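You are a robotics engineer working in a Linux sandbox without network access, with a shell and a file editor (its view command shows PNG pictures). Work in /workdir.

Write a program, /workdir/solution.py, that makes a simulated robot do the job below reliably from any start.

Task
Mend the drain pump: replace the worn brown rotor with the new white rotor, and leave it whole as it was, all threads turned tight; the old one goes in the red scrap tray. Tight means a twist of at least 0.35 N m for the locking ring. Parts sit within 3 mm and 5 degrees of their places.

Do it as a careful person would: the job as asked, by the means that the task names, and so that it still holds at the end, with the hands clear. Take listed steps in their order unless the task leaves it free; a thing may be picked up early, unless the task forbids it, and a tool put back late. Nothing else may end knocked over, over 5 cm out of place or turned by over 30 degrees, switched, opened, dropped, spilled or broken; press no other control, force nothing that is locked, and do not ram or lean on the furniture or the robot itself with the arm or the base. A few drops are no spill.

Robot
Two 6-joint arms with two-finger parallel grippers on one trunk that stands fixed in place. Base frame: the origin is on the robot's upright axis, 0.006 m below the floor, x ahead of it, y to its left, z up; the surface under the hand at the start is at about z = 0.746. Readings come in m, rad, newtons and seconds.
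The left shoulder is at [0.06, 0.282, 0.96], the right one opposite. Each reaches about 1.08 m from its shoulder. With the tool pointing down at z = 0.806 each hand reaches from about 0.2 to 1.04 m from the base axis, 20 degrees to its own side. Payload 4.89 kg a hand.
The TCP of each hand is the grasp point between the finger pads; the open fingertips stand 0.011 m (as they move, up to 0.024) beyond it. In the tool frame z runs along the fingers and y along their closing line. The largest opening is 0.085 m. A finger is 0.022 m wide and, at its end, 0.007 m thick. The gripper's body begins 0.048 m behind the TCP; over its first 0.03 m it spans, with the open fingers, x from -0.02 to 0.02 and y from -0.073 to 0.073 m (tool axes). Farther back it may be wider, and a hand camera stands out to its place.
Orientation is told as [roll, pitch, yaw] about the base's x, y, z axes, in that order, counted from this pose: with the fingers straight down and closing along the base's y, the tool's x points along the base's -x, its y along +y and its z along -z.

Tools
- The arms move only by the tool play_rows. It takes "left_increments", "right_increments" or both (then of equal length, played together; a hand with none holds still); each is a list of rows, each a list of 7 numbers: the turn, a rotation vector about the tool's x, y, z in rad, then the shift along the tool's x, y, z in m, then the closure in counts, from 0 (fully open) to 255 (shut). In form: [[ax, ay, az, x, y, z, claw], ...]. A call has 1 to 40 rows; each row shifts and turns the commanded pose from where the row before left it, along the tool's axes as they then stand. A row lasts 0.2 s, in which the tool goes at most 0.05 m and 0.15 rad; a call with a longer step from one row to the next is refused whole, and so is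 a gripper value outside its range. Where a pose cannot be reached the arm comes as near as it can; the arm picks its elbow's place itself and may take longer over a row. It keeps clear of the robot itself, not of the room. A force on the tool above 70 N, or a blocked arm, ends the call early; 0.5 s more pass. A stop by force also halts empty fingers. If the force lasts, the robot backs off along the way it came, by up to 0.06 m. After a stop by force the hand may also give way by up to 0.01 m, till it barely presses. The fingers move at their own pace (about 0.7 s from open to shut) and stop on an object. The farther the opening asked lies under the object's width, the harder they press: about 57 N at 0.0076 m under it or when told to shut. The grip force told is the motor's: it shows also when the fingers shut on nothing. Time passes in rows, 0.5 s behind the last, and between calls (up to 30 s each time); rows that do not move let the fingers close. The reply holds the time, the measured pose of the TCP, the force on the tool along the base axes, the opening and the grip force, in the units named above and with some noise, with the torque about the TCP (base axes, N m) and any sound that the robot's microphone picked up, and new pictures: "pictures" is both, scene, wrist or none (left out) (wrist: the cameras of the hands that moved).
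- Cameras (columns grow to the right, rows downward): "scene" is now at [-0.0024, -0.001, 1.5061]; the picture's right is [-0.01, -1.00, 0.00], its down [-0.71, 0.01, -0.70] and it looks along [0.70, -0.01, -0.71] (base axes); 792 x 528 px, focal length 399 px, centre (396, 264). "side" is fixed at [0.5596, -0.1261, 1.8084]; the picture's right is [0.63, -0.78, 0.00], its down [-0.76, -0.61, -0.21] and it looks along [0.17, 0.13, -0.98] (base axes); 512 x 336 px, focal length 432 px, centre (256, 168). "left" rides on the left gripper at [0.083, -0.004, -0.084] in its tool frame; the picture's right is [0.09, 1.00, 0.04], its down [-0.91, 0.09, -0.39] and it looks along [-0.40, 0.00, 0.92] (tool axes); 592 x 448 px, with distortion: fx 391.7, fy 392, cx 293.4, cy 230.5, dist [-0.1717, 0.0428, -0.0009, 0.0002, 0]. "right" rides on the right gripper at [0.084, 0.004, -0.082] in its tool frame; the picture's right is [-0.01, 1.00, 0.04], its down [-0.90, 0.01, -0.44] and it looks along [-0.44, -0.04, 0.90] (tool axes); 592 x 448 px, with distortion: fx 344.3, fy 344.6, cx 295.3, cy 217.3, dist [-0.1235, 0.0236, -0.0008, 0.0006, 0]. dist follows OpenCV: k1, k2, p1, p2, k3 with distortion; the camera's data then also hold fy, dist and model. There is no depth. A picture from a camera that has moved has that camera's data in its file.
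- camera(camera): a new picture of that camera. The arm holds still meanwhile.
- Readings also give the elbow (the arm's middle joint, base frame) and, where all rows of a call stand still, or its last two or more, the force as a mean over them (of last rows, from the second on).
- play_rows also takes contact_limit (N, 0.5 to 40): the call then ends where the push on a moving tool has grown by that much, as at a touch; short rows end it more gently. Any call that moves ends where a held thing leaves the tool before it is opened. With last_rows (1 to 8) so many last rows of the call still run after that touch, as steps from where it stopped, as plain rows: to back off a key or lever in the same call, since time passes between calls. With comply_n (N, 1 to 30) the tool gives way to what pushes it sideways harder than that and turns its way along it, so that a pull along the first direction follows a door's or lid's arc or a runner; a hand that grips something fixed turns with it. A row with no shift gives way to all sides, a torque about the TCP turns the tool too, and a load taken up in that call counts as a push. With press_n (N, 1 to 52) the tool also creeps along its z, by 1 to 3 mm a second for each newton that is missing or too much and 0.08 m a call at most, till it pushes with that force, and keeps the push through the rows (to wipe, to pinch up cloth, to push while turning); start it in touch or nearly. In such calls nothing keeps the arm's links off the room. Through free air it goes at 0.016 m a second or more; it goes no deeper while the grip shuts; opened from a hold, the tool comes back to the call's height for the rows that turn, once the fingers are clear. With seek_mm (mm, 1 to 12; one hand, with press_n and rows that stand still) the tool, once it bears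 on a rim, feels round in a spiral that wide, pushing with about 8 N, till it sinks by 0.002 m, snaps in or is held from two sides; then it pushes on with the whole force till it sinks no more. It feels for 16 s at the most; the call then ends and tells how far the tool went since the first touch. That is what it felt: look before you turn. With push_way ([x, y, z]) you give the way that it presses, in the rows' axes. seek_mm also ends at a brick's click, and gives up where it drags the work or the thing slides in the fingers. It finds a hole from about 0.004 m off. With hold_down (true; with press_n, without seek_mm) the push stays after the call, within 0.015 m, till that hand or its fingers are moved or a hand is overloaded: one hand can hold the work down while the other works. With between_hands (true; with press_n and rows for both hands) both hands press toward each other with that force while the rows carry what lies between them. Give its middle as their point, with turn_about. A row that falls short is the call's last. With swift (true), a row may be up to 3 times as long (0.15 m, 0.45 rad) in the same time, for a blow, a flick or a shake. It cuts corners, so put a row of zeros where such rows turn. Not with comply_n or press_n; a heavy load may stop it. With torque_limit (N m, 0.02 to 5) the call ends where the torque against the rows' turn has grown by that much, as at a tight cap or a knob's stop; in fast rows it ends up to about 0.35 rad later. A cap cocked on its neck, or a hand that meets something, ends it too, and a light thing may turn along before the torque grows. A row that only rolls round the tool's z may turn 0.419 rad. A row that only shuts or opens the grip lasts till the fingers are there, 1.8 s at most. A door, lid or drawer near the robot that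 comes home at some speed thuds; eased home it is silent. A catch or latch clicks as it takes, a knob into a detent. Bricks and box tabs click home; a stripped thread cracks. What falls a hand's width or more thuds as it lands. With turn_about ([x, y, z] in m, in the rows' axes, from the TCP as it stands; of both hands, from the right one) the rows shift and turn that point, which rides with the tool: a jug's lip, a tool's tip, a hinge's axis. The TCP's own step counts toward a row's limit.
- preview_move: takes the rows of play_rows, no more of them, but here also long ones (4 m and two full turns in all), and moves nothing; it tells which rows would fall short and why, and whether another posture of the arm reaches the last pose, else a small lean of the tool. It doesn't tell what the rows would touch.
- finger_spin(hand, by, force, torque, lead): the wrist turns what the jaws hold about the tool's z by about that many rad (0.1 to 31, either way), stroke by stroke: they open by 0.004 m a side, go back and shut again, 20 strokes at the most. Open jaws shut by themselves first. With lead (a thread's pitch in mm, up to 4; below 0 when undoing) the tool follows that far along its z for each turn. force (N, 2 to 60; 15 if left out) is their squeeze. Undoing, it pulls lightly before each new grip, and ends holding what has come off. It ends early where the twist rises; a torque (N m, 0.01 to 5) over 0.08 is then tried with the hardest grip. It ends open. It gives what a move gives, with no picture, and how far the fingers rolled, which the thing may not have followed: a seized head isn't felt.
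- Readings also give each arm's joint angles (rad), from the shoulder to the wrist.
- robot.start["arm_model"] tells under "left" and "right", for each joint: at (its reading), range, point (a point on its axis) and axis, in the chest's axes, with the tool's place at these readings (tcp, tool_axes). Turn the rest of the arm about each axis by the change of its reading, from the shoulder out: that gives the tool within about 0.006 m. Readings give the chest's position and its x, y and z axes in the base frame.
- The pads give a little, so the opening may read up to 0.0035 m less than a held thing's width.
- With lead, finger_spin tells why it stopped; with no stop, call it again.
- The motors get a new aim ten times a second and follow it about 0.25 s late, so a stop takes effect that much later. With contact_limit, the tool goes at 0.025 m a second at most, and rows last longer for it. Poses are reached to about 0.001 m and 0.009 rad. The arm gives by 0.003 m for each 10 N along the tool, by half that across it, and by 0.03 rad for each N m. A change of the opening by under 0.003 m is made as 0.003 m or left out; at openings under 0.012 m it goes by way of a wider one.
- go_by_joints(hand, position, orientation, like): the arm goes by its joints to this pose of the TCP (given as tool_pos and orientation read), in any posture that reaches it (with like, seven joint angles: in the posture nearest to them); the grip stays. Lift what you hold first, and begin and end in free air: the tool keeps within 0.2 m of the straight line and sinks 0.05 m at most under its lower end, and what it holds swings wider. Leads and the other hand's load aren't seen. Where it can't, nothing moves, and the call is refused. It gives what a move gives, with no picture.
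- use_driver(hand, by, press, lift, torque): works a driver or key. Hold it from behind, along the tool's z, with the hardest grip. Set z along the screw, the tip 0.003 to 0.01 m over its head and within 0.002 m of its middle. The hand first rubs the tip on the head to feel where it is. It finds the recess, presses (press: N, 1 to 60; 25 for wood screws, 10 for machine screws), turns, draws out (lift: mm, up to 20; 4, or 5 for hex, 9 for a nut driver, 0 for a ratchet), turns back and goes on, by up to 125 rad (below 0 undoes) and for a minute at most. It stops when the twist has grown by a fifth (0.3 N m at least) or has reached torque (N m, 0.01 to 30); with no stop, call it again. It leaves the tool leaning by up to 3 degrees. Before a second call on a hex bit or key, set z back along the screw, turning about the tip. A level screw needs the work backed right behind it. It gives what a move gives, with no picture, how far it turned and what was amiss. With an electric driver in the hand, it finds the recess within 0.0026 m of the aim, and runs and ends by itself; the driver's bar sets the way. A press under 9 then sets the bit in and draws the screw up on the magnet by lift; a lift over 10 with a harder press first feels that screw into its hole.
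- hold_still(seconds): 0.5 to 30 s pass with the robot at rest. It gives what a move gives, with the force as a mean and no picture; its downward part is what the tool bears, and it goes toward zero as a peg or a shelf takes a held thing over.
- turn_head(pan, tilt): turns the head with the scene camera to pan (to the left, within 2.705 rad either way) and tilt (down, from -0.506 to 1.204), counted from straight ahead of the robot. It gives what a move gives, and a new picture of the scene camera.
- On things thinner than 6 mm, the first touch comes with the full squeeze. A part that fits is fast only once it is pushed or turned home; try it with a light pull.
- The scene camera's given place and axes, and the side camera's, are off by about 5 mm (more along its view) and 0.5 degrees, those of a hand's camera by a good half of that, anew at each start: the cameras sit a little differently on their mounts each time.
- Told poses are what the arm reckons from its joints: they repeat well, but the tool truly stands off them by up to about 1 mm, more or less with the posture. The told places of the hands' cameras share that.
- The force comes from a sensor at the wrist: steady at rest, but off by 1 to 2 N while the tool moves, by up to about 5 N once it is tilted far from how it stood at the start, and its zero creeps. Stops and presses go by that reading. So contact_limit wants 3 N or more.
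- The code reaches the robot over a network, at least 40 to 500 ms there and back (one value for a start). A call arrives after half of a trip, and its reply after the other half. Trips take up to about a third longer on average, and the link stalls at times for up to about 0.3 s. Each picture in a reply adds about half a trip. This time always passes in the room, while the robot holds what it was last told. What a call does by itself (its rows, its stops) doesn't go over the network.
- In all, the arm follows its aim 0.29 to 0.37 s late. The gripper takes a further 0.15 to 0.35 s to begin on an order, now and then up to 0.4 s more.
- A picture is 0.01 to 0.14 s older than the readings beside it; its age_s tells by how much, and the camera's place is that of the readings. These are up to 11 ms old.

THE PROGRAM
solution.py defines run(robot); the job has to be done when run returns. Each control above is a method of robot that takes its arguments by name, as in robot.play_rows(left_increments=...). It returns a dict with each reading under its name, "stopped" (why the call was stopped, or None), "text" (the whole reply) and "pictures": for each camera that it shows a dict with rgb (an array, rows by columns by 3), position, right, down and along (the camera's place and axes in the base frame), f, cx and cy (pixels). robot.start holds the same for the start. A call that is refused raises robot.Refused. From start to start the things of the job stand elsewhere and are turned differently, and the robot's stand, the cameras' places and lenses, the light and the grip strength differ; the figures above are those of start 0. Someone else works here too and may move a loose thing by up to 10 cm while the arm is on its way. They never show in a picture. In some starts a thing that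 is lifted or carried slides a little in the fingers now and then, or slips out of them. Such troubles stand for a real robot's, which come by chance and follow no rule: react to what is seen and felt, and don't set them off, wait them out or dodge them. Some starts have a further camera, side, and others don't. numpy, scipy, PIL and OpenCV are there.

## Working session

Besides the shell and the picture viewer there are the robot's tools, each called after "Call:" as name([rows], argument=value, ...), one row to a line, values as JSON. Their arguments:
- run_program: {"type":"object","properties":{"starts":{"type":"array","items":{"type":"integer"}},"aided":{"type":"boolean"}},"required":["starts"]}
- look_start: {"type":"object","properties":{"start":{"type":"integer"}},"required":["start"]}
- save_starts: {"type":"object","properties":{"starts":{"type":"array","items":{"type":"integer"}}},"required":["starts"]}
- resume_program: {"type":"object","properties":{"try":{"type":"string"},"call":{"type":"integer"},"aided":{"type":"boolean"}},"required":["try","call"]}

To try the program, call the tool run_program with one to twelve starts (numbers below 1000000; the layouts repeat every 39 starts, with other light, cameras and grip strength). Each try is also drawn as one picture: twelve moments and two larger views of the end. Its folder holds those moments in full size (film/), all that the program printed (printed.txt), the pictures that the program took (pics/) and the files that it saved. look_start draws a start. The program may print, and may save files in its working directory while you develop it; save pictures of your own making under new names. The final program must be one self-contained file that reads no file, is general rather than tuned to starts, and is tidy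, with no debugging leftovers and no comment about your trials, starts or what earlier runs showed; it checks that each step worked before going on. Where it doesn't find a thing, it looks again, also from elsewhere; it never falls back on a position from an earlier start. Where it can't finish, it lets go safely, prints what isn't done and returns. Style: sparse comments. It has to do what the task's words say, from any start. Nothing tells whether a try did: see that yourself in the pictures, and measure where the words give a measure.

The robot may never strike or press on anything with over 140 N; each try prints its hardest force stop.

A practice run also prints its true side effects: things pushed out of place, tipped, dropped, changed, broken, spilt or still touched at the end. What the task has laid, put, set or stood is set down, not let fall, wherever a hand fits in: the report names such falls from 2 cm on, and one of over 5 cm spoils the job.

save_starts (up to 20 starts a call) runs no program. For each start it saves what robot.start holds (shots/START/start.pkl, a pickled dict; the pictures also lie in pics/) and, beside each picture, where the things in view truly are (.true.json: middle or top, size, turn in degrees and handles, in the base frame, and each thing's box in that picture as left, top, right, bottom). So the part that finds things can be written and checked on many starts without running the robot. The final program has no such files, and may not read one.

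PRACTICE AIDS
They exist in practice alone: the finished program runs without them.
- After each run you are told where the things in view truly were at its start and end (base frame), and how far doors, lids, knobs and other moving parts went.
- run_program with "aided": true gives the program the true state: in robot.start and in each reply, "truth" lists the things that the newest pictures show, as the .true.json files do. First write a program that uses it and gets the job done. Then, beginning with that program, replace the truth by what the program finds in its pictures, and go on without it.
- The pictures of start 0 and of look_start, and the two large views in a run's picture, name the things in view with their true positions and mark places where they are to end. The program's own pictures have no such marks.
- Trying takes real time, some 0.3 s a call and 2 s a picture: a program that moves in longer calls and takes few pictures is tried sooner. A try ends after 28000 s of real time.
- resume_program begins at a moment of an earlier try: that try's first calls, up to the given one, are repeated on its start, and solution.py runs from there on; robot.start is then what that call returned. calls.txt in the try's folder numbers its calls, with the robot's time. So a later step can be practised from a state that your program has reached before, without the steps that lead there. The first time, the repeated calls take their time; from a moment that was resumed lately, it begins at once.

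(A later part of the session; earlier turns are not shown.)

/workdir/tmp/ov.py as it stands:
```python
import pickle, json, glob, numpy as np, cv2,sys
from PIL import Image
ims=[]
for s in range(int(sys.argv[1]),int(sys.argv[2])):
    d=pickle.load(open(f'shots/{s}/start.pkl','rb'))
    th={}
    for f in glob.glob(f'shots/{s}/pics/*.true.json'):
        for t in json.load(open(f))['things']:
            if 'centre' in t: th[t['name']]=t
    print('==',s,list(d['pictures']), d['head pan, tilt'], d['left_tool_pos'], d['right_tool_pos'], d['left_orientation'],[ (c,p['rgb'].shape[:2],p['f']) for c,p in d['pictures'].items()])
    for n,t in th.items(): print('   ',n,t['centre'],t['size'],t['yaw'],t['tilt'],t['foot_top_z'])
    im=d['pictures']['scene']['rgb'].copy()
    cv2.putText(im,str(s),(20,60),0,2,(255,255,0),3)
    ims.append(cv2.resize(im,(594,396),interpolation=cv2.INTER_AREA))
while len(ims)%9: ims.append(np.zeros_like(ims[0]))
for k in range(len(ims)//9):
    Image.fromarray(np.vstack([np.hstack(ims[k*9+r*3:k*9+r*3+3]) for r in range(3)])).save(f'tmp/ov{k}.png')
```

View /workdir/tmp/ov0.png

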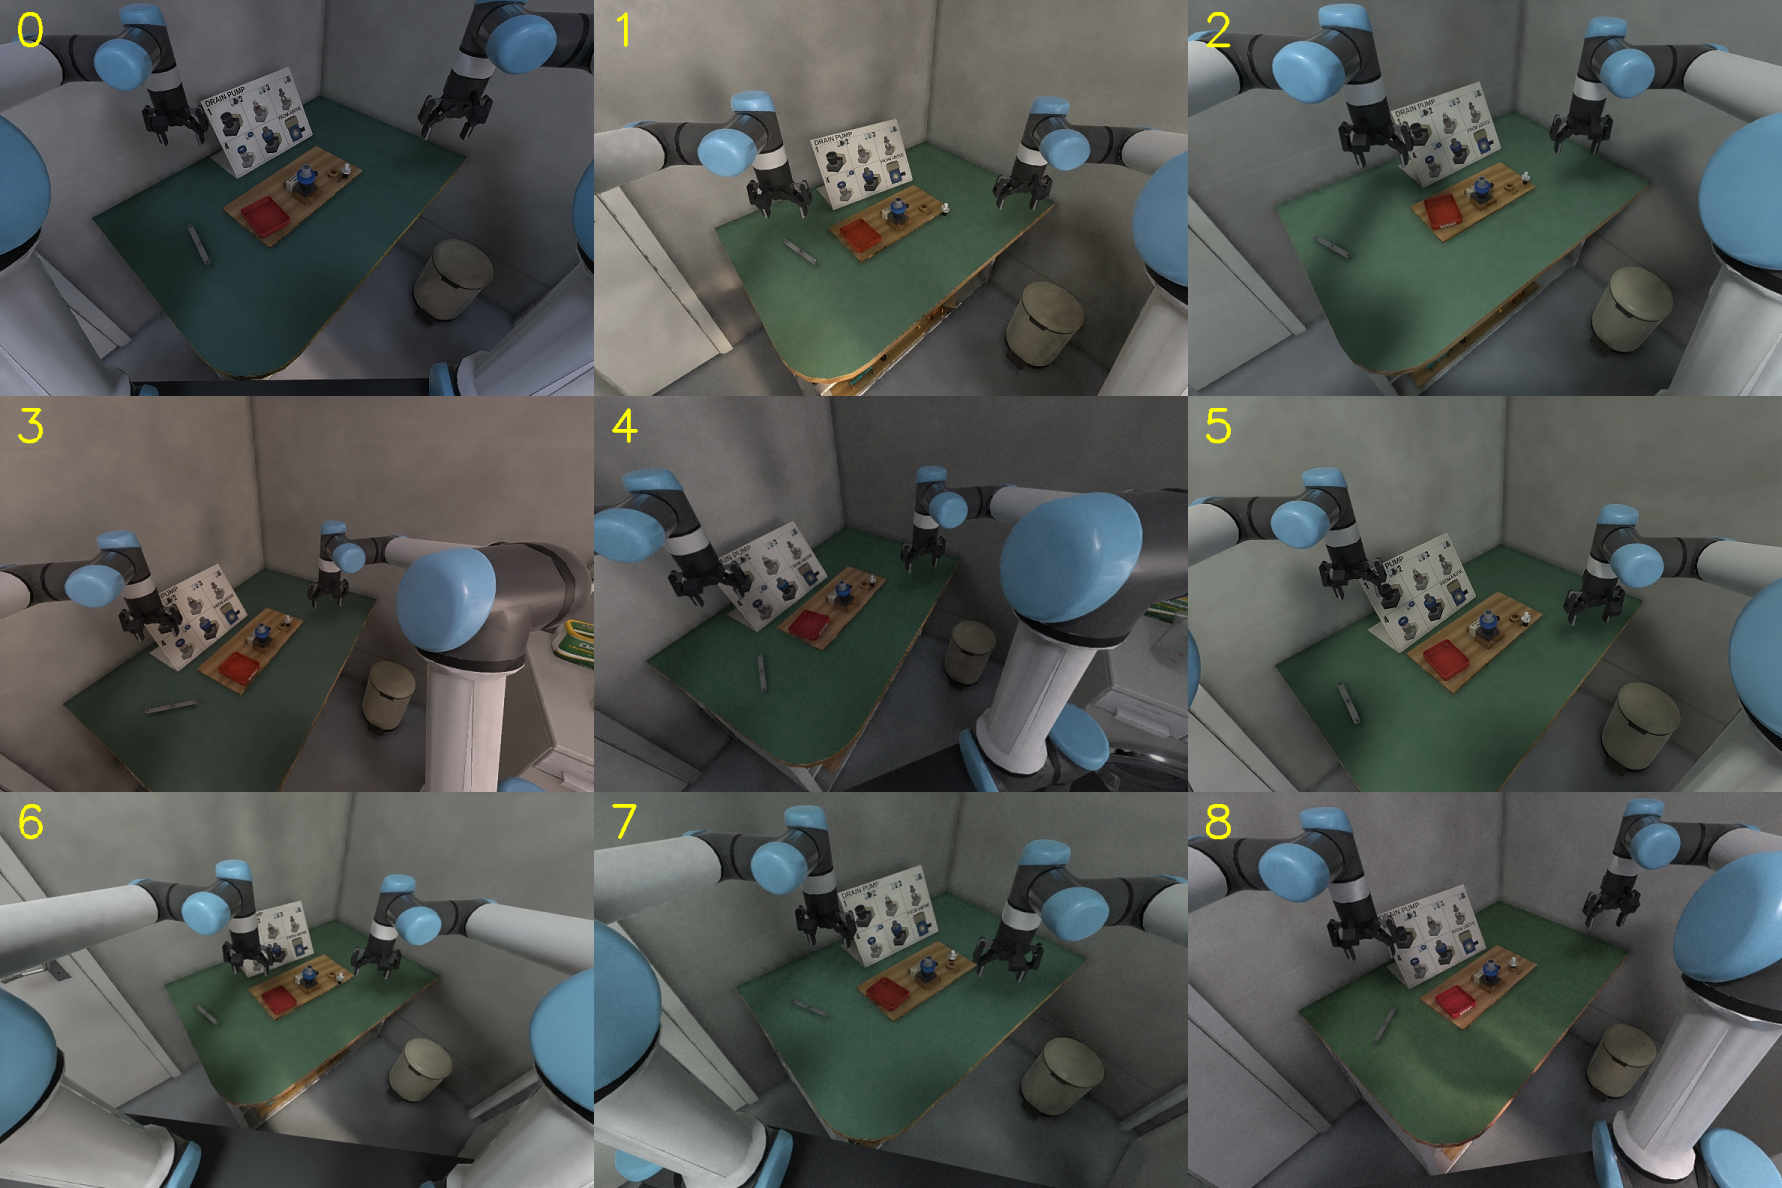

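View /workdir/tmp/ov1.png

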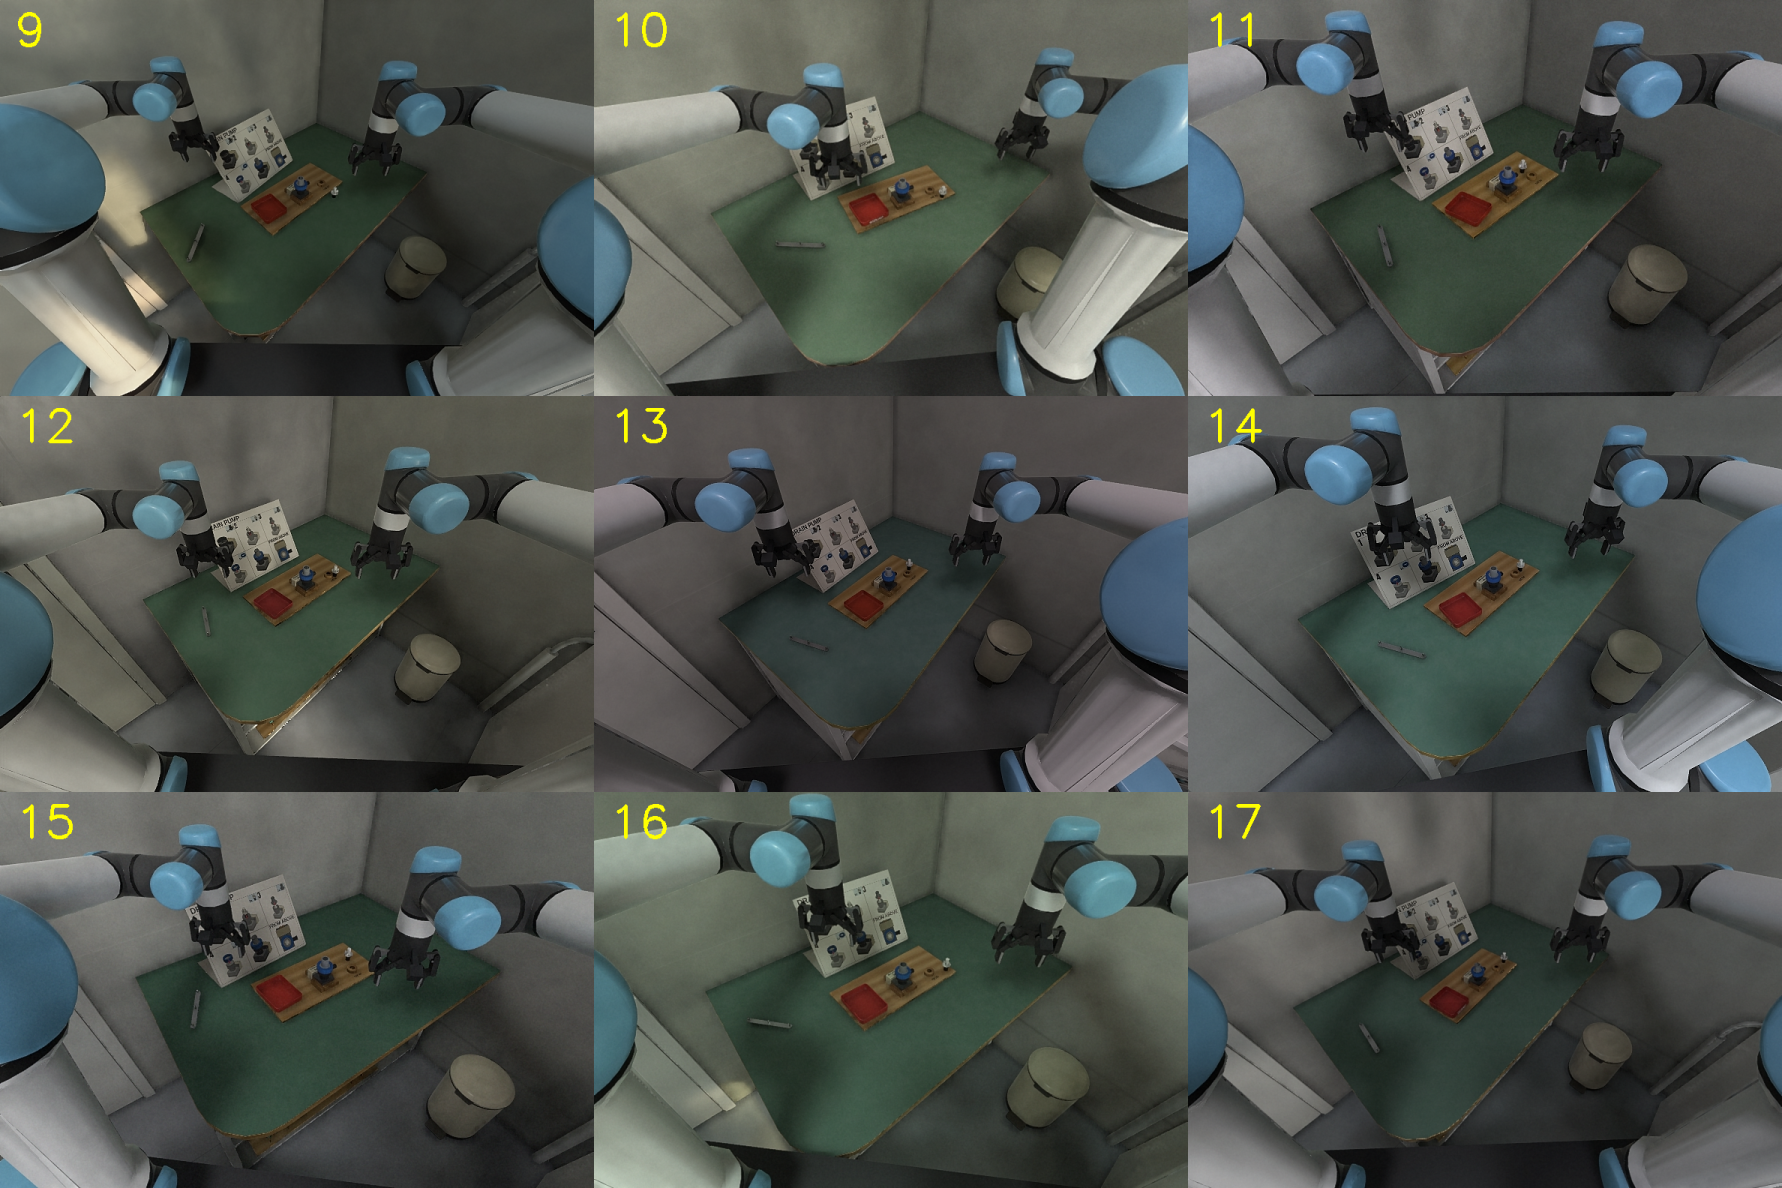

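Call:
save_starts(starts=[20,21,22,23,24,25,26,27,28,29,30,31,32,33,34,35,36,37,38,39])

```text
shots/20: start.pkl, pics/000_scene.true.json, pics/000_right.true.json, pics/000_left.true.json, pics/000_side.true.json
shots/21: start.pkl, pics/000_scene.true.json, pics/000_right.true.json, pics/000_left.true.json, pics/000_side.true.json
shots/22: start.pkl, pics/000_scene.true.json, pics/000_right.true.json, pics/000_left.true.json, pics/000_side.true.json
shots/23: start.pkl, pics/000_scene.true.json, pics/000_right.true.json, pics/000_left.true.json, pics/000_side.true.json
shots/24: start.pkl, pics/000_scene.true.json, pics/000_right.true.json, pics/000_left.true.json, pics/000_side.true.json
shots/25: start.pkl, pics/000_scene.true.json, pics/000_right.true.json, pics/000_left.true.json, pics/000_side.true.json
shots/26: start.pkl, pics/000_scene.true.json, pics/000_right.true.json, pics/000_left.true.json, pics/000_side.true.json
shots/27: start.pkl, pics/000_scene.true.json, pics/000_right.true.json, pics/000_left.true.json, pics/000_side.true.json
shots/28: start.pkl, pics/000_scene.true.json, pics/000_right.true.json, pics/000_left.true.json, pics/000_side.true.json
shots/29: start.pkl, pics/000_scene.true.json, pics/000_right.true.json, pics/000_left.true.json, pics/000_side.true.json
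shots/30: start.pkl, pics/000_scene.true.json, pics/000_right.true.json, pics/000_left.true.json, pics/000_side.true.json
shots/31: start.pkl, pics/000_scene.true.json, pics/000_right.true.json, pics/000_left.true.json, pics/000_side.true.json
shots/32: start.pkl, pics/000_scene.true.json, pics/000_right.true.json, pics/000_left.true.json, pics/000_side.true.json
shots/33: start.pkl, pics/000_scene.true.json, pics/000_right.true.json, pics/000_left.true.json, pics/000_side.true.json
shots/34: start.pkl, pics/000_scene.true.json, pics/000_right.true.json, pics/000_left.true.json, pics/000_side.true.json
shots/35: start.pkl, pics/000_scene.true.json, pics/000_right.true.json, pics/000_left.true.json, pics/000_side.true.json
shots/36: start.pkl, pics/000_scene.true.json, pics/000_right.true.json, pics/000_left.true.json, pics/000_side.true.json
shots/37: start.pkl, pics/000_scene.true.json, pics/000_right.true.json, pics/000_left.true.json, pics/000_side.true.json
shots/38: start.pkl, pics/000_scene.true.json, pics/000_right.true.json, pics/000_left.true.json, pics/000_side.true.json
shots/39: start.pkl, pics/000_scene.true.json, pics/000_right.true.json, pics/000_left.true.json, pics/000_side.true.json
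```

Call:
save_starts(starts=[40,41,42,48,57,58,96,135,1000,2001,30002,400003,500004,600005,700006,800007,900008,123456,654321,999999])

```text
shots/40: start.pkl, pics/000_scene.true.json, pics/000_right.true.json, pics/000_left.true.json, pics/000_side.true.json
shots/41: start.pkl, pics/000_scene.true.json, pics/000_right.true.json, pics/000_left.true.json, pics/000_side.true.json
shots/42: start.pkl, pics/000_scene.true.json, pics/000_right.true.json, pics/000_left.true.json, pics/000_side.true.json
shots/48: start.pkl, pics/000_scene.true.json, pics/000_right.true.json, pics/000_left.true.json, pics/000_side.true.json
shots/57: start.pkl, pics/000_scene.true.json, pics/000_right.true.json, pics/000_left.true.json, pics/000_side.true.json
shots/58: start.pkl, pics/000_scene.true.json, pics/000_right.true.json, pics/000_left.true.json, pics/000_side.true.json
shots/96: start.pkl, pics/000_scene.true.json, pics/000_right.true.json, pics/000_left.true.json, pics/000_side.true.json
shots/135: start.pkl, pics/000_scene.true.json, pics/000_right.true.json, pics/000_left.true.json, pics/000_side.true.json
shots/1000: start.pkl, pics/000_scene.true.json, pics/000_right.true.json, pics/000_left.true.json, pics/000_side.true.json
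shots/2001: start.pkl, pics/000_scene.true.json, pics/000_right.true.json, pics/000_left.true.json, pics/000_side.true.json
shots/30002: start.pkl, pics/000_scene.true.json, pics/000_right.true.json, pics/000_left.true.json, pics/000_side.true.json
shots/400003: start.pkl, pics/000_scene.true.json, pics/000_right.true.json, pics/000_left.true.json, pics/000_side.true.json
shots/500004: start.pkl, pics/000_scene.true.json, pics/000_right.true.json, pics/000_left.true.json, pics/000_side.true.json
shots/600005: start.pkl, pics/000_scene.true.json, pics/000_right.true.json, pics/000_left.true.json, pics/000_side.true.json
shots/700006: start.pkl, pics/000_scene.true.json, pics/000_right.true.json, pics/000_left.true.json, pics/000_side.true.json
shots/800007: start.pkl, pics/000_scene.true.json, pics/000_right.true.json, pics/000_left.true.json, pics/000_side.true.json
shots/900008: start.pkl, pics/000_scene.true.json, pics/000_right.true.json, pics/000_left.true.json, pics/000_side.true.json
shots/123456: start.pkl, pics/000_scene.true.json, pics/000_right.true.json, pics/000_left.true.json, pics/000_side.true.json
shots/654321: start.pkl, pics/000_scene.true.json, pics/000_right.true.json, pics/000_left.true.json, pics/000_side.true.json
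shots/999999: start.pkl, pics/000_scene.true.json, pics/000_right.true.json, pics/000_left.true.json, pics/000_side.true.json
```

```bash
cd /workdir; cat > tmp/ov2.py <<'E'
import pickle, json, glob, numpy as np, os
for s in sorted(map(int,os.listdir('shots')),key=lambda s:(s%39,s)):
    d=pickle.load(open(f'shots/{s}/start.pkl','rb'))
    th={}
    for f in glob.glob(f'shots/{s}/pics/*.true.json'):
        for t in json.load(open(f))['things']:
            if 'centre' in t: th[t['name']]=t
    c=th['pump cover'];r=th['locking ring'];w=th.get('white rotor');tr=th['red scrap tray']
    a=np.radians(c['yaw']);R=np.array([[np.cos(a),np.sin(a)],[-np.sin(a),np.cos(a)]])
    b=tr['foot_top_z'][0]
    loc=lambda t:np.round(R@(np.array(t['centre'][:2])-c['centre'][:2]),3)
    print(s,s%39,'side' in d['pictures'],'pump',c['centre'][:2],c['yaw'],'ring',r['size'][0],round((r['yaw']-c['yaw'])%360),'b',b,round(r['foot_top_z'][0]-b,3),'W',w['centre'][:2],loc(w),w['tilt'],round(w['foot_top_z'][0]-b,3),'T',loc(tr),[n for n in th if n not in('white rotor','pump cover','locking ring','worn brown rotor','long silver link','red scrap tray','pump motor','pump work board','drain pump leaflet')])
E
python3 tmp/ov2.py
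```

```text
0 0 True pump [0.759, -0.041] -44.0 ring 0.062 0 b 0.759 0.074 W [0.845, -0.194] [ 0.168 -0.05 ] 0 0.0 T [-0.179  0.014] []
39 0 True pump [0.759, -0.041] -44.0 ring 0.062 0 b 0.759 0.074 W [0.845, -0.194] [ 0.168 -0.05 ] 0 0.0 T [-0.179  0.014] []
800007 0 True pump [0.759, -0.041] -44.0 ring 0.062 0 b 0.759 0.074 W [0.845, -0.194] [ 0.168 -0.05 ] 0 0.0 T [-0.179  0.014] []
999999 0 True pump [0.759, -0.041] -44.0 ring 0.062 0 b 0.759 0.074 W [0.845, -0.194] [ 0.168 -0.05 ] 0 0.0 T [-0.179  0.014] []
1 1 True pump [0.849, -0.019] -49.0 ring 0.058 0 b 0.754 0.068 W [0.908, -0.215] [ 0.187 -0.084] 0 -0.012 T [-0.164  0.028] []
40 1 True pump [0.849, -0.019] -49.0 ring 0.058 0 b 0.754 0.068 W [0.908, -0.215] [ 0.187 -0.084] 0 -0.012 T [-0.164  0.028] ['brown carton back bottom flap']
2 2 True pump [0.81, -0.025] -52.0 ring 0.054 0 b 0.756 0.064 W [0.909, -0.195] [ 0.195 -0.027] 0 0.0 T [-0.147  0.034] []
41 2 True pump [0.81, -0.025] -52.0 ring 0.054 0 b 0.756 0.064 W [0.909, -0.195] [ 0.195 -0.027] 0 0.0 T [-0.147  0.034] []
3 3 True pump [0.796, -0.021] -41.0 ring 0.059 228 b 0.745 0.071 W [0.905, -0.15] [ 0.167 -0.026] 0 0.0 T [-0.156 -0.   ] []
42 3 True pump [0.796, -0.021] -41.0 ring 0.059 228 b 0.745 0.071 W [0.905, -0.15] [ 0.167 -0.026] 0 0.0 T [-0.156 -0.   ] []
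4 4 True pump [0.824, -0.107] -47.0 ring 0.06 268 b 0.759 0.073 W [0.907, -0.257] [ 0.166 -0.042] 0 0.0 T [-0.178  0.04 ] []
5 5 True pump [0.771, -0.126] -50.0 ring 0.062 0 b 0.745 0.073 W [0.818, -0.277] [ 0.146 -0.061] 0 0.0 T [-0.179  0.026] []
900008 5 True pump [0.771, -0.126] -50.0 ring 0.062 0 b 0.745 0.073 W [0.818, -0.277] [ 0.146 -0.061] 0 0.0 T [-0.179  0.026] []
6 6 True pump [0.814, 0.043] -47.0 ring 0.062 127 b 0.746 0.074 W [0.857, -0.11] [ 0.141 -0.073] 0 0.0 T [-0.173  0.001] []
7 7 True pump [0.779, 0.031] -39.0 ring 0.056 46 b 0.758 0.066 W [0.906, -0.059] [0.155 0.01 ] 0 0.0 T [-0.167  0.028] []
8 8 True pump [0.802, -0.14] -48.0 ring 0.059 71 b 0.753 0.071 W [0.887, -0.251] [ 0.139 -0.011] 0 0.0 T [-0.167  0.031] []
9 9 True pump [0.775, -0.012] -44.0 ring 0.059 0 b 0.745 0.069 W [0.789, -0.172] [ 0.121 -0.105] 0 -0.012 T [-0.159  0.04 ] []
48 9 True pump [0.775, -0.012] -44.0 ring 0.059 0 b 0.745 0.069 W [0.789, -0.172] [ 0.121 -0.105] 0 -0.012 T [-0.159  0.04 ] []
10 10 True pump [0.729, -0.12] -67.0 ring 0.055 110 b 0.748 0.065 W [0.738, -0.285] [ 0.155 -0.056] 0 0.0 T [-0.139  0.008] []
11 11 True pump [0.833, -0.088] -46.0 ring 0.06 0 b 0.745 0.07 W [0.958, -0.16] [0.139 0.04 ] 0 0.0 T [-0.169  0.027] []
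30002 11 True pump [0.833, -0.088] -46.0 ring 0.06 0 b 0.745 0.07 W [0.958, -0.16] [0.139 0.04 ] 0 0.0 T [-0.17   0.027] []
12 12 True pump [0.836, -0.005] -45.0 ring 0.06 235 b 0.749 0.072 W [0.928, -0.143] [ 0.163 -0.033] 0 0.0 T [-0.176  0.018] []
2001 12 True pump [0.836, -0.005] -45.0 ring 0.06 235 b 0.749 0.072 W [0.928, -0.143] [ 0.163 -0.033] 0 0.0 T [-0.176  0.018] []
13 13 True pump [0.843, -0.046] -41.0 ring 0.059 0 b 0.745 0.07 W [0.986, -0.158] [0.181 0.009] 0 0.0 T [-0.159  0.012] []
14 14 True pump [0.776, -0.177] -50.0 ring 0.058 130 b 0.751 0.068 W [0.88, -0.315] [ 0.173 -0.009] 0 0.0 T [-0.164  0.02 ] []
15 15 True pump [0.812, -0.002] -49.0 ring 0.057 90 b 0.75 0.067 W [0.956, -0.094] [0.164 0.048] 0 0.0 T [-0.173  0.037] []
16 16 True pump [0.751, 0.047] -44.0 ring 0.056 199 b 0.751 0.067 W [0.866, -0.116] [ 0.196 -0.037] 0 0.0 T [-0.162  0.014] []
17 17 True pump [0.78, 0.006] -38.0 ring 0.054 0 b 0.751 0.064 W [0.921, -0.117] [ 0.187 -0.01 ] 0 0.0 T [-0.161  0.02 ] []
18 18 True pump [0.753, -0.082] -50.0 ring 0.057 0 b 0.758 0.068 W [0.786, -0.283] [ 0.175 -0.104] 76 -0.022 T [-0.155  0.021] []
57 18 True pump [0.753, -0.082] -50.0 ring 0.057 0 b 0.758 0.068 W [0.765, -0.263] [ 0.146 -0.107] 76 -0.022 T [-0.155  0.021] []
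96 18 True pump [0.753, -0.082] -50.0 ring 0.057 0 b 0.758 0.068 W [0.774, -0.272] [ 0.159 -0.106] 76 -0.026 T [-0.155  0.021] []
135 18 True pump [0.753, -0.082] -50.0 ring 0.057 0 b 0.758 0.068 W [0.809, -0.303] [ 0.205 -0.099] 76 -0.025 T [-0.155  0.021] []
654321 18 True pump [0.753, -0.082] -50.0 ring 0.057 0 b 0.758 0.068 W [0.75, -0.228] [ 0.11  -0.096] 76 -0.021 T [-0.155  0.021] []
19 19 True pump [0.8, 0.113] -30.0 ring 0.055 0 b 0.752 0.065 W [0.827, -0.018] [ 0.089 -0.1  ] 0 -0.012 T [-0.136  0.012] []
58 19 True pump [0.8, 0.113] -30.0 ring 0.055 0 b 0.752 0.065 W [0.827, -0.018] [ 0.089 -0.1  ] 0 -0.012 T [-0.136  0.012] []
400003 19 True pump [0.8, 0.113] -30.0 ring 0.055 0 b 0.752 0.065 W [0.827, -0.018] [ 0.089 -0.1  ] 0 -0.012 T [-0.136  0.012] []
20 20 True pump [0.805, -0.049] -42.0 ring 0.061 280 b 0.749 0.074 W [0.964, -0.179] [0.205 0.01 ] 0 0.0 T [-0.163  0.04 ] []
21 21 True pump [0.547, -0.002] -73.0 ring 0.053 52 b 0.748 0.063 W [0.495, -0.133] [ 0.11  -0.088] 0 -0.011 T [-0.134  0.014] []
123456 21 True pump [0.547, -0.002] -73.0 ring 0.053 52 b 0.748 0.063 W [0.495, -0.133] [ 0.11  -0.088] 0 -0.011 T [-0.134  0.014] []
22 22 True pump [0.837, -0.159] -65.0 ring 0.055 293 b 0.758 0.067 W [0.87, -0.359] [ 0.195 -0.055] 0 0.0 T [-0.15   0.004] []
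23 23 True pump [0.781, -0.049] -45.0 ring 0.058 185 b 0.746 0.07 W [0.865, -0.205] [ 0.17  -0.051] 0 0.0 T [-0.164  0.003] []
24 24 True pump [0.84, -0.142] -48.0 ring 0.056 0 b 0.744 0.065 W [0.839, -0.315] [ 0.128 -0.117] 0 -0.012 T [-0.161  0.04 ] []
500004 24 True pump [0.84, -0.142] -48.0 ring 0.056 0 b 0.744 0.065 W [0.839, -0.315] [ 0.128 -0.117] 0 -0.012 T [-0.161  0.04 ] []
25 25 True pump [0.812, -0.068] -48.0 ring 0.059 91 b 0.746 0.071 W [0.959, -0.194] [0.192 0.025] 0 0.0 T [-0.169  0.02 ] []
1000 25 True pump [0.812, -0.068] -48.0 ring 0.059 91 b 0.746 0.071 W [0.959, -0.194] [0.192 0.025] 0 0.0 T [-0.169  0.02 ] []
26 26 True pump [0.832, -0.039] -51.0 ring 0.057 286 b 0.76 0.069 W [0.949, -0.217] [ 0.212 -0.021] 0 0.0 T [-0.164  0.015] []
27 27 True pump [0.814, -0.057] -35.0 ring 0.056 0 b 0.759 0.066 W [0.887, -0.158] [ 0.118 -0.041] 0 0.0 T [-0.151  0.019] []
28 28 True pump [0.786, -0.002] -43.0 ring 0.062 0 b 0.748 0.073 W [0.929, -0.169] [ 0.218 -0.025] 0 0.0 T [-0.173  0.004] []
29 29 True pump [0.627, 0.046] -70.0 ring 0.054 211 b 0.753 0.065 W [0.594, -0.18] [ 0.201 -0.108] 0 -0.011 T [-0.132  0.024] []
600005 29 True pump [0.627, 0.046] -70.0 ring 0.054 211 b 0.753 0.065 W [0.594, -0.18] [ 0.201 -0.108] 0 -0.011 T [-0.132  0.024] []
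30 30 True pump [0.793, 0.019] -49.0 ring 0.054 0 b 0.754 0.064 W [0.899, -0.094] [0.155 0.006] 0 0.0 T [-0.157  0.01 ] []
31 31 True pump [0.826, -0.087] -49.0 ring 0.06 291 b 0.756 0.072 W [0.908, -0.245] [ 0.173 -0.042] 0 0.0 T [-0.171  0.039] []
32 32 True pump [0.783, 0.074] -43.0 ring 0.059 75 b 0.753 0.07 W [0.84, -0.147] [ 0.192 -0.123] 76 -0.026 T [-0.153  0.007] []
33 33 True pump [0.85, -0.089] -44.0 ring 0.061 0 b 0.754 0.072 W [0.891, -0.266] [ 0.152 -0.099] 0 -0.013 T [-0.17  -0.002] []
34 34 True pump [0.751, -0.109] -51.0 ring 0.057 0 b 0.762 0.068 W [0.827, -0.273] [ 0.175 -0.044] 0 0.0 T [-0.158  0.012] []
700006 34 True pump [0.751, -0.108] -51.0 ring 0.057 0 b 0.762 0.068 W [0.828, -0.273] [ 0.177 -0.044] 0 0.0 T [-0.158  0.012] []
35 35 True pump [0.78, 0.024] -41.0 ring 0.058 127 b 0.752 0.07 W [0.875, -0.125] [ 0.169 -0.05 ] 0 0.0 T [-0.167  0.023] []Traceback (most recent call last):
  File "/workdir/tmp/ov2.py", line 8, in <module>
    c=th['pump cover'];r=th['locking ring'];w=th.get('white rotor');tr=th['red scrap tray']
                                                                       ~~^^^^^^^^^^^^^^^^^^
KeyError: 'red scrap tray'
```

```bash
cd /workdir; python3 tmp/ov.py 36 39 | cut -c1-200; python3 - <<'E'
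import pickle, numpy as np, cv2
from PIL import Image
ims=[]
for s in [18,21,29,32,36,37,38,22,24]:
    d=pickle.load(open(f'/workdir/shots/{s}/start.pkl','rb'))
    im=d['pictures']['scene']['rgb'].copy()
    cv2.putText(im,str(s),(20,60),0,2,(255,255,0),3)
    ims.append(cv2.resize(im,(594,396),interpolation=cv2.INTER_AREA))
Image.fromarray(np.vstack([np.hstack(ims[r*3:r*3+3]) for r in range(3)])).save('/workdir/tmp/ov0.png')
E
```

```text
== 36 ['scene', 'right', 'left', 'side'] [-0.585, 0.771] [0.3808, -0.0728, 1.0985] [0.412, -0.4947, 1.1272] [0.0, 0.0, 0.0] [('scene', (528, 792), 364.2), ('right', (448, 592), 347.2), ('left', (448, 
    white rotor [0.647, -0.655, 0.792] [0.034, 0.034, 0.06] 39.0 0 [0.762, 0.822]
    pump cover [0.592, -0.462, 0.857] [0.051, 0.051, 0.046] -87.0 0 [0.834, 0.88]
    locking ring [0.592, -0.462, 0.841] [0.06, 0.06, 0.018] -33.0 0 [0.833, 0.85]
    pump motor [0.612, -0.472, 0.801] [0.088, 0.098, 0.079] -87.0 0 [0.762, 0.841]
    pump work board [0.633, -0.46, 0.766] [0.478, 0.228, 0.033] -87.0 0 [0.749, 0.783]
    long silver link [0.639, -0.004, 0.762] [0.181, 0.017, 0.026] 137.0 0 [0.749, 0.775]
== 37 ['scene', 'right', 'left', 'side'] [0.216, 0.654] [0.5259, 0.1923, 1.0356] [0.6656, -0.2644, 1.0095] [-0.005, 0.0, 0.007] [('scene', (528, 792), 393.8), ('right', (448, 592), 363.3), ('left', (4
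    white rotor [0.842, -0.154, 0.783] [0.032, 0.032, 0.057] 154.0 0 [0.754, 0.811]
    pump cover [0.778, -0.016, 0.845] [0.049, 0.049, 0.043] -48.0 0 [0.823, 0.867]
    locking ring [0.778, -0.016, 0.831] [0.057, 0.057, 0.017] 123.0 0 [0.822, 0.839]
    red scrap tray [0.685, 0.12, 0.768] [0.112, 0.134, 0.027] -51.0 0 [0.754, 0.782]
    long silver link [0.608, 0.386, 0.754] [0.159, 0.015, 0.023] -94.0 0 [0.743, 0.765]
    pump motor [0.799, -0.011, 0.792] [0.083, 0.092, 0.075] -48.0 0 [0.754, 0.829]
    pump work board [0.808, 0.011, 0.758] [0.453, 0.216, 0.031] -48.0 0 [0.743, 0.774]
== 38 ['scene', 'right', 'left', 'side'] [-0.091, 0.778] [0.5493, 0.1097, 1.0416] [0.4962, -0.2604, 1.1194] [0.0, 0.0, -0.001] [('scene', (528, 792), 326.1), ('right', (448, 592), 379.7), ('left', (44
    white rotor [0.856, -0.229, 0.785] [0.034, 0.034, 0.059] 9.0 0 [0.755, 0.815]
    pump cover [0.784, -0.096, 0.849] [0.051, 0.051, 0.045] -44.0 0 [0.827, 0.872]
    locking ring [0.784, -0.096, 0.834] [0.059, 0.059, 0.017] -44.0 0 [0.825, 0.842]
    worn brown rotor [0.784, -0.096, 0.816] [0.034, 0.034, 0.059] -44.0 0 [0.786, 0.845]
    red scrap tray [0.669, 0.017, 0.769] [0.111, 0.135, 0.028] 136.0 0 [0.755, 0.783]
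    long silver link [0.63, 0.275, 0.755] [0.168, 0.016, 0.024] 167.0 0 [0.743, 0.767]
    pump motor [0.805, -0.089, 0.794] [0.087, 0.096, 0.078] -44.0 0 [0.755, 0.833]
    pump work board [0.812, -0.066, 0.759] [0.471, 0.225, 0.033] -44.0 0 [0.743, 0.776]
```

View /workdir/tmp/ov0.png

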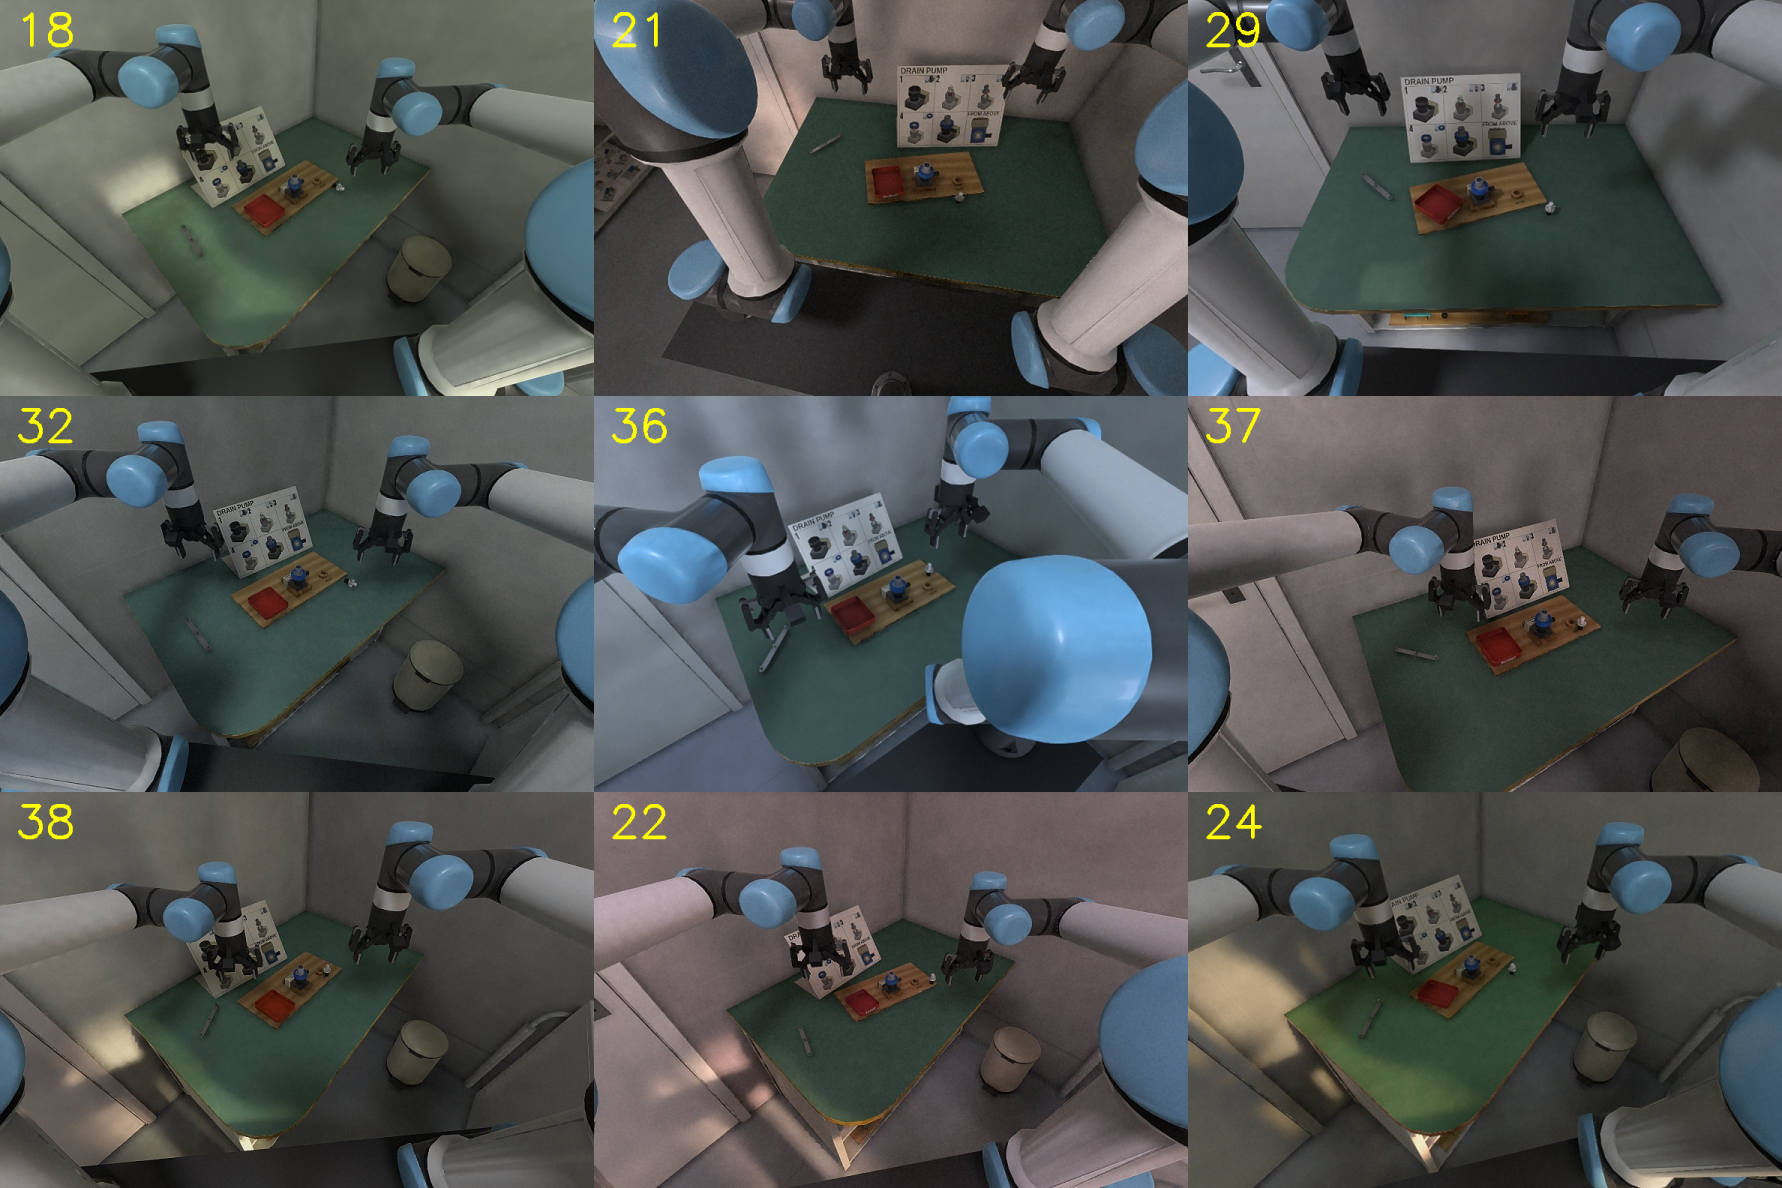

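```bash
cd /workdir; mkdir -p dev; cat > dev/lib0.py <<'E'
import numpy as np, cv2, pickle
from scipy.spatial.transform import Rotation as Rot

DOWN = np.diag([-1.0, 1.0, -1.0])
def rz(a): return Rot.from_rotvec([0, 0, a]).as_matrix()
def rv(v): return Rot.from_rotvec(v).as_matrix()
def down(yaw): return rz(yaw) @ DOWN
def unit(v): return np.asarray(v, float) / np.linalg.norm(v)

class Arm:
    def __init__(s, robot, name):
        s.robot, s.name = robot, name
        s.claw = 0
        s.take(robot.start)
        p = robot.start['pictures'].get(name) or robot.camera(camera=name)['pictures'][name]
        s.cam_p = s.R.T @ (p['position'] - s.p)
        s.cam_R = s.R.T @ np.array([p['right'], p['down'], p['along']]).T
    def take(s, r):
        n = s.name
        s.r = r
        s.p = np.array(r[n + '_tool_pos'])
        s.R = Rot.from_euler('xyz', r[n + '_orientation']).as_matrix() @ DOWN
        s.w = r[n + '_width']; s.f = np.array(r[n + '_ft_force']); s.tq = np.array(r[n + '_ft_torque'])
        return r
    def play(s, rows, **kw):
        return s.take(s.robot.play_rows(**{s.name + '_increments': [list(map(float, r)) for r in rows]}, **kw))
    def move(s, p, R=None, step=0.04, **kw):
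        R = s.R if R is None else R
        p = np.array(p, float)
        w = Rot.from_matrix(s.R.T @ R).as_rotvec()
        n = int(max(1, np.ceil(np.linalg.norm(p - s.p) / step), np.ceil(np.linalg.norm(w) / 0.14)))
        d = (p - s.p) / n
        rows = []; C = s.R
        for i in range(n):
            rows.append([*(w / n), *(C.T @ d), s.claw]); C = C @ rv(w / n)
        for i in range(0, n, 40):
            r = s.play(rows[i:i + 40], **kw)
            if r['stopped']: break
        print('move', s.name, p.round(4), 'err', ((s.p - p) * 1000).round(1), np.degrees(Rot.from_matrix(s.R @ R.T).as_rotvec()).round(2), r['stopped'], s.f)
        return r
    def look(s, target, az, el, dist):
        along = np.array([np.cos(az) * np.cos(el), np.sin(az) * np.cos(el), -np.sin(el)])
        right = np.array([-np.sin(az), np.cos(az), 0])
        Rc = np.array([right, np.cross(along, right), along]).T
        R = Rc @ s.cam_R.T
        p = np.array(target) - dist * along - R @ s.cam_p
        s.move(p, R)
        return s.robot.camera(camera=s.name)
E
cat dev/lib0.py > solution.py; cat >> solution.py <<'E'
def run(robot):
    L, Rr = Arm(robot, 'left'), Arm(robot, 'right')
    T = {t['name']: t for t in robot.start['truth'] if 'centre' in t}
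    d = np.radians
    r = L.look([0.885, 0.225, 0.89], d(46), d(30), 0.33)
    print(r['text'], r.keys())
    print(L.r['text'])
    L.look([0.82, 0.28, 0.95], d(46), d(30), 0.2)
    L.look([0.93, 0.18, 0.95], d(46), d(30), 0.2)
    L.look([0.91, 0.16, 0.83], d(46), d(40), 0.2)
    L.look([0.80, 0.26, 0.83], d(46), d(40), 0.2)
    L.move([0.55,0.35,1.1], down(0))
    c = np.array(T['locking ring']['centre'])
    Rr.look(c, d(0), d(64), 0.25)
    Rr.look(c, d(0), d(64), 0.16)
    Rr.look(c, d(46), d(50), 0.17)
    Rr.look(c, d(120), d(45), 0.17)
    Rr.look(c, d(46), d(88), 0.17)
    Rr.look(c, d(-44), d(45), 0.17)
    Rr.look(c, d(0), d(64), 0.25)
    c = np.array(T['white rotor']['centre'])
    Rr.look(c, d(0), d(64), 0.25)
    Rr.look(c, d(46), d(50), 0.17)
    Rr.look(c, d(46), d(85), 0.17)
E
```

```text
(no output)
```

Call:
run_program(starts=[0], aided=true)

```text
start 0: the program ran to its end; ended at 47 s after 31 calls; force stops 0; side effects: none; picture: runs/004_start0/film.png
truly, at the start (base frame, m): white rotor middle [0.845, -0.194, 0.791], turned 3.0 degrees; pump cover middle [0.759, -0.041, 0.858], turned -44.0 degrees; locking ring middle [0.759, -0.041, 0.842], turned -44.0 degrees; worn brown rotor middle [0.759, -0.041, 0.823], turned -44.0 degrees; red scrap tray top [0.64, 0.094, 0.763], turned 127.0 degrees; long silver link middle [0.543, 0.294, 0.759], turned -148.0 degrees; red scrap tray middle [0.64, 0.094, 0.772], turned 127.0 degrees; pump motor middle [0.781, -0.034, 0.8], turned -44.0 degrees
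truly, at the end (base frame, m): white rotor middle [0.845, -0.194, 0.791], turned 3.0 degrees; pump cover middle [0.759, -0.041, 0.858], turned -44.0 degrees; locking ring middle [0.759, -0.041, 0.842], turned -44.0 degrees; worn brown rotor middle [0.759, -0.041, 0.823], turned -44.0 degrees; red scrap tray top [0.64, 0.094, 0.763], turned 127.0 degrees; pump motor middle [0.781, -0.034, 0.8], turned -44.0 degrees; pump work board middle [0.789, -0.01, 0.764], turned -44.0 degrees; long silver link middle [0.543, 0.294, 0.759], turned -148.0 degrees; drain pump leaflet middle [1.066, 0.132, 0.879], turned -46.0 degrees; red scrap tray middle [0.64, 0.094, 0.772], turned 127.0 degrees
move left [0.7673 0.1036 1.0383] err [-0.2 -0.6 -0.2] [ 0.07 -0.09 -0.06] None [-0.5 -2.3 -1.9]
taken dict_keys(['stopped', 'text', 'taken', 'truth', 'pictures'])
t: 2.4
left_tool_pos: [0.7671, 0.103, 1.0381]
left_orientation: [0.103, -0.639, 0.696]
left_ft_force: [-0.5, -2.3, -1.9]
left_ft_torque: [0.32, -0.2, 0.1]
left_width: 0.0851
left_gripper_force: 0.0
left_joint angles: [0.429, 0.646, 0.0, 1.152, 1.997, 2.189, 1.096]
left_elbow: [0.2898, 0.3071, 1.3]
right_tool_pos: [0.6004, -0.3634, 1.1103]
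right_orientation: [0.0, 0.0, 0.0]
right_ft_force: [-0.2, 0.5, 0.1]
right_ft_torque: [-0.07, -0.05, 0.01]
right_width: 0.0851
right_gripper_force: 0.0
right_joint angles: [-0.145, 0.086, 0.0, 1.566, 1.649, 1.571, -0.145]
right_elbow: [0.0968, -0.418, 1.383]
left joints allow a turn about the tool's z of: [4.014, -1.92]
chest position: [0.0002, 0.0001, 0.96]
chest axes: [[1.0, -0.0001, -0.0001], [0.0001, 1.0, 0.0], [0.0001, 0.0, 1.0]]
head pan, tilt: [-0.012, 0.791]
move left [0.7805 0.2396 1.0333] err [ 0.1  0.6 -0.6] [-0.08  0.08 -0.06] None [-0.7 -2.4 -1.8]
move left [0.8905 0.1396 1.0333] err [0.2 0.  0.9] [0.06 0.2  0.13] None [-1.  -3.  -1.3]
move left [0.8811 0.1306 0.9218] err [ 0.7 -0.7 -0.3] [ 0.07 -0.37  0.15] None [ 0.1 -2.6 -1.3]
move left [0.7711 0.2306 0.9218] err [ 0.7  0.1 -0. ] [ 0.    0.18 -0.1 ] None [ 0.2 -1.8 -1. ]
move left [0.55 0.35 1.1 ] err [-0.3  0.7 -0.4] [-0.11 -0.4  -0.11] None [-0.3 -0.3 -0.9]
move right [ 0.7324 -0.0406  0.9844] err [-1.1 -0.4  0.3] [-0.12  0.   -0.07] None [-0.2  0.6  0.1]
move right [ 0.7718 -0.0406  0.9035] err [ 1.   0.9 -0.2] [-0.12  0.   -0.07] None [0.1 0.1 0.6]
move right [ 0.7526 -0.0471  0.9124] err [-0.6 -0.3  0.8] [ 0.11 -0.19  0.19] None [ 0.1 -0.2  0.8]
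move right [ 0.7661 -0.0542  0.9114] err [-0.4 -0.2 -0.9] [0.05 0.07 0.29] None [-0.1 -0.9  0.6]
move right [ 0.784  -0.0145  0.903 ] err [-3.3 -7.4  1.2] [ 8.35 -1.13 12.59] None [0.1 0.1 0. ]
move right [ 0.7485 -0.0303  0.9114] err [-0.  -0.6 -0.4] [ 0.29  0.01 -0.03] None [ 1.   0.5 -0.5]
move right [ 0.7324 -0.0406  0.9844] err [-0.7  0.5  0.7] [-0.12  0.    0.1 ] None [-0.3  0.  -0.2]
move right [ 0.8184 -0.1936  0.9334] err [-0.1  1.2 -0.6] [-0.18  0.12  0.04] None [-0.4  0.   0.1]
move right [ 0.8386 -0.2001  0.8614] err [-0.2 -0.3 -0.1] [ 0.03 -0.11 -0.21] None [ 0.2 -0.1  0.5]
move right [ 0.8677 -0.1699  0.8538] err [-3.8 -3.4  0.7] [ 2.71 -2.51  0.06] None [ 0.3 -0.2 -0.2]
```

```bash
cd /workdir; ls runs/004_start0 runs/004_start0/pics | head -80; cat > dev/mont.py <<'E'
import sys, numpy as np, cv2
# usage: mont.py out cols scale files...
out, cols, sc = sys.argv[1], int(sys.argv[2]), float(sys.argv[3])
ims=[]
for f in sys.argv[4:]:
    crop=None
    if ':' in f: f,c=f.split(':'); crop=list(map(int,c.split(',')))
    im=cv2.imread(f)
    if crop: im=im[crop[1]:crop[3],crop[0]:crop[2]]
    im=cv2.resize(im,None,fx=sc,fy=sc,interpolation=cv2.INTER_CUBIC if sc>1 else cv2.INTER_AREA)
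    cv2.putText(im,f.split('/')[-1][:-4],(4,14),0,0.45,(0,255,255),1)
    ims.append(im)
h=max(i.shape[0] for i in ims);w=max(i.shape[1] for i in ims)
ims=[cv2.copyMakeBorder(i,0,h-i.shape[0],0,w-i.shape[1],0) for i in ims]
while len(ims)%cols: ims.append(np.zeros_like(ims[0]))
cv2.imwrite(out,np.vstack([np.hstack(ims[i:i+cols]) for i in range(0,len(ims),cols)]))
E
python3 dev/mont.py tmp/a.png 3 1 runs/004_start0/pics/*left.png; python3 dev/mont.py tmp/b.png 3 1 $(ls runs/004_start0/pics/*right.png | tail -9)
```

```text
runs/004_start0:
calls.txt
film
film.png
pics
printed.txt
solution.py

runs/004_start0/pics:
000_left.json
000_left.png
000_right.json
000_right.png
000_scene.json
000_scene.png
000_side.json
000_side.png
002_left.json
002_left.png
004_left.json
004_left.png
007_left.json
007_left.png
009_left.json
009_left.png
012_left.json
012_left.png
016_right.json
016_right.png
018_right.json
018_right.png
021_right.json
021_right.png
023_right.json
023_right.png
026_right.json
026_right.png
028_right.json
028_right.png
031_right.json
031_right.png
033_right.json
033_right.png
036_right.json
036_right.png
038_right.json
038_right.png
```

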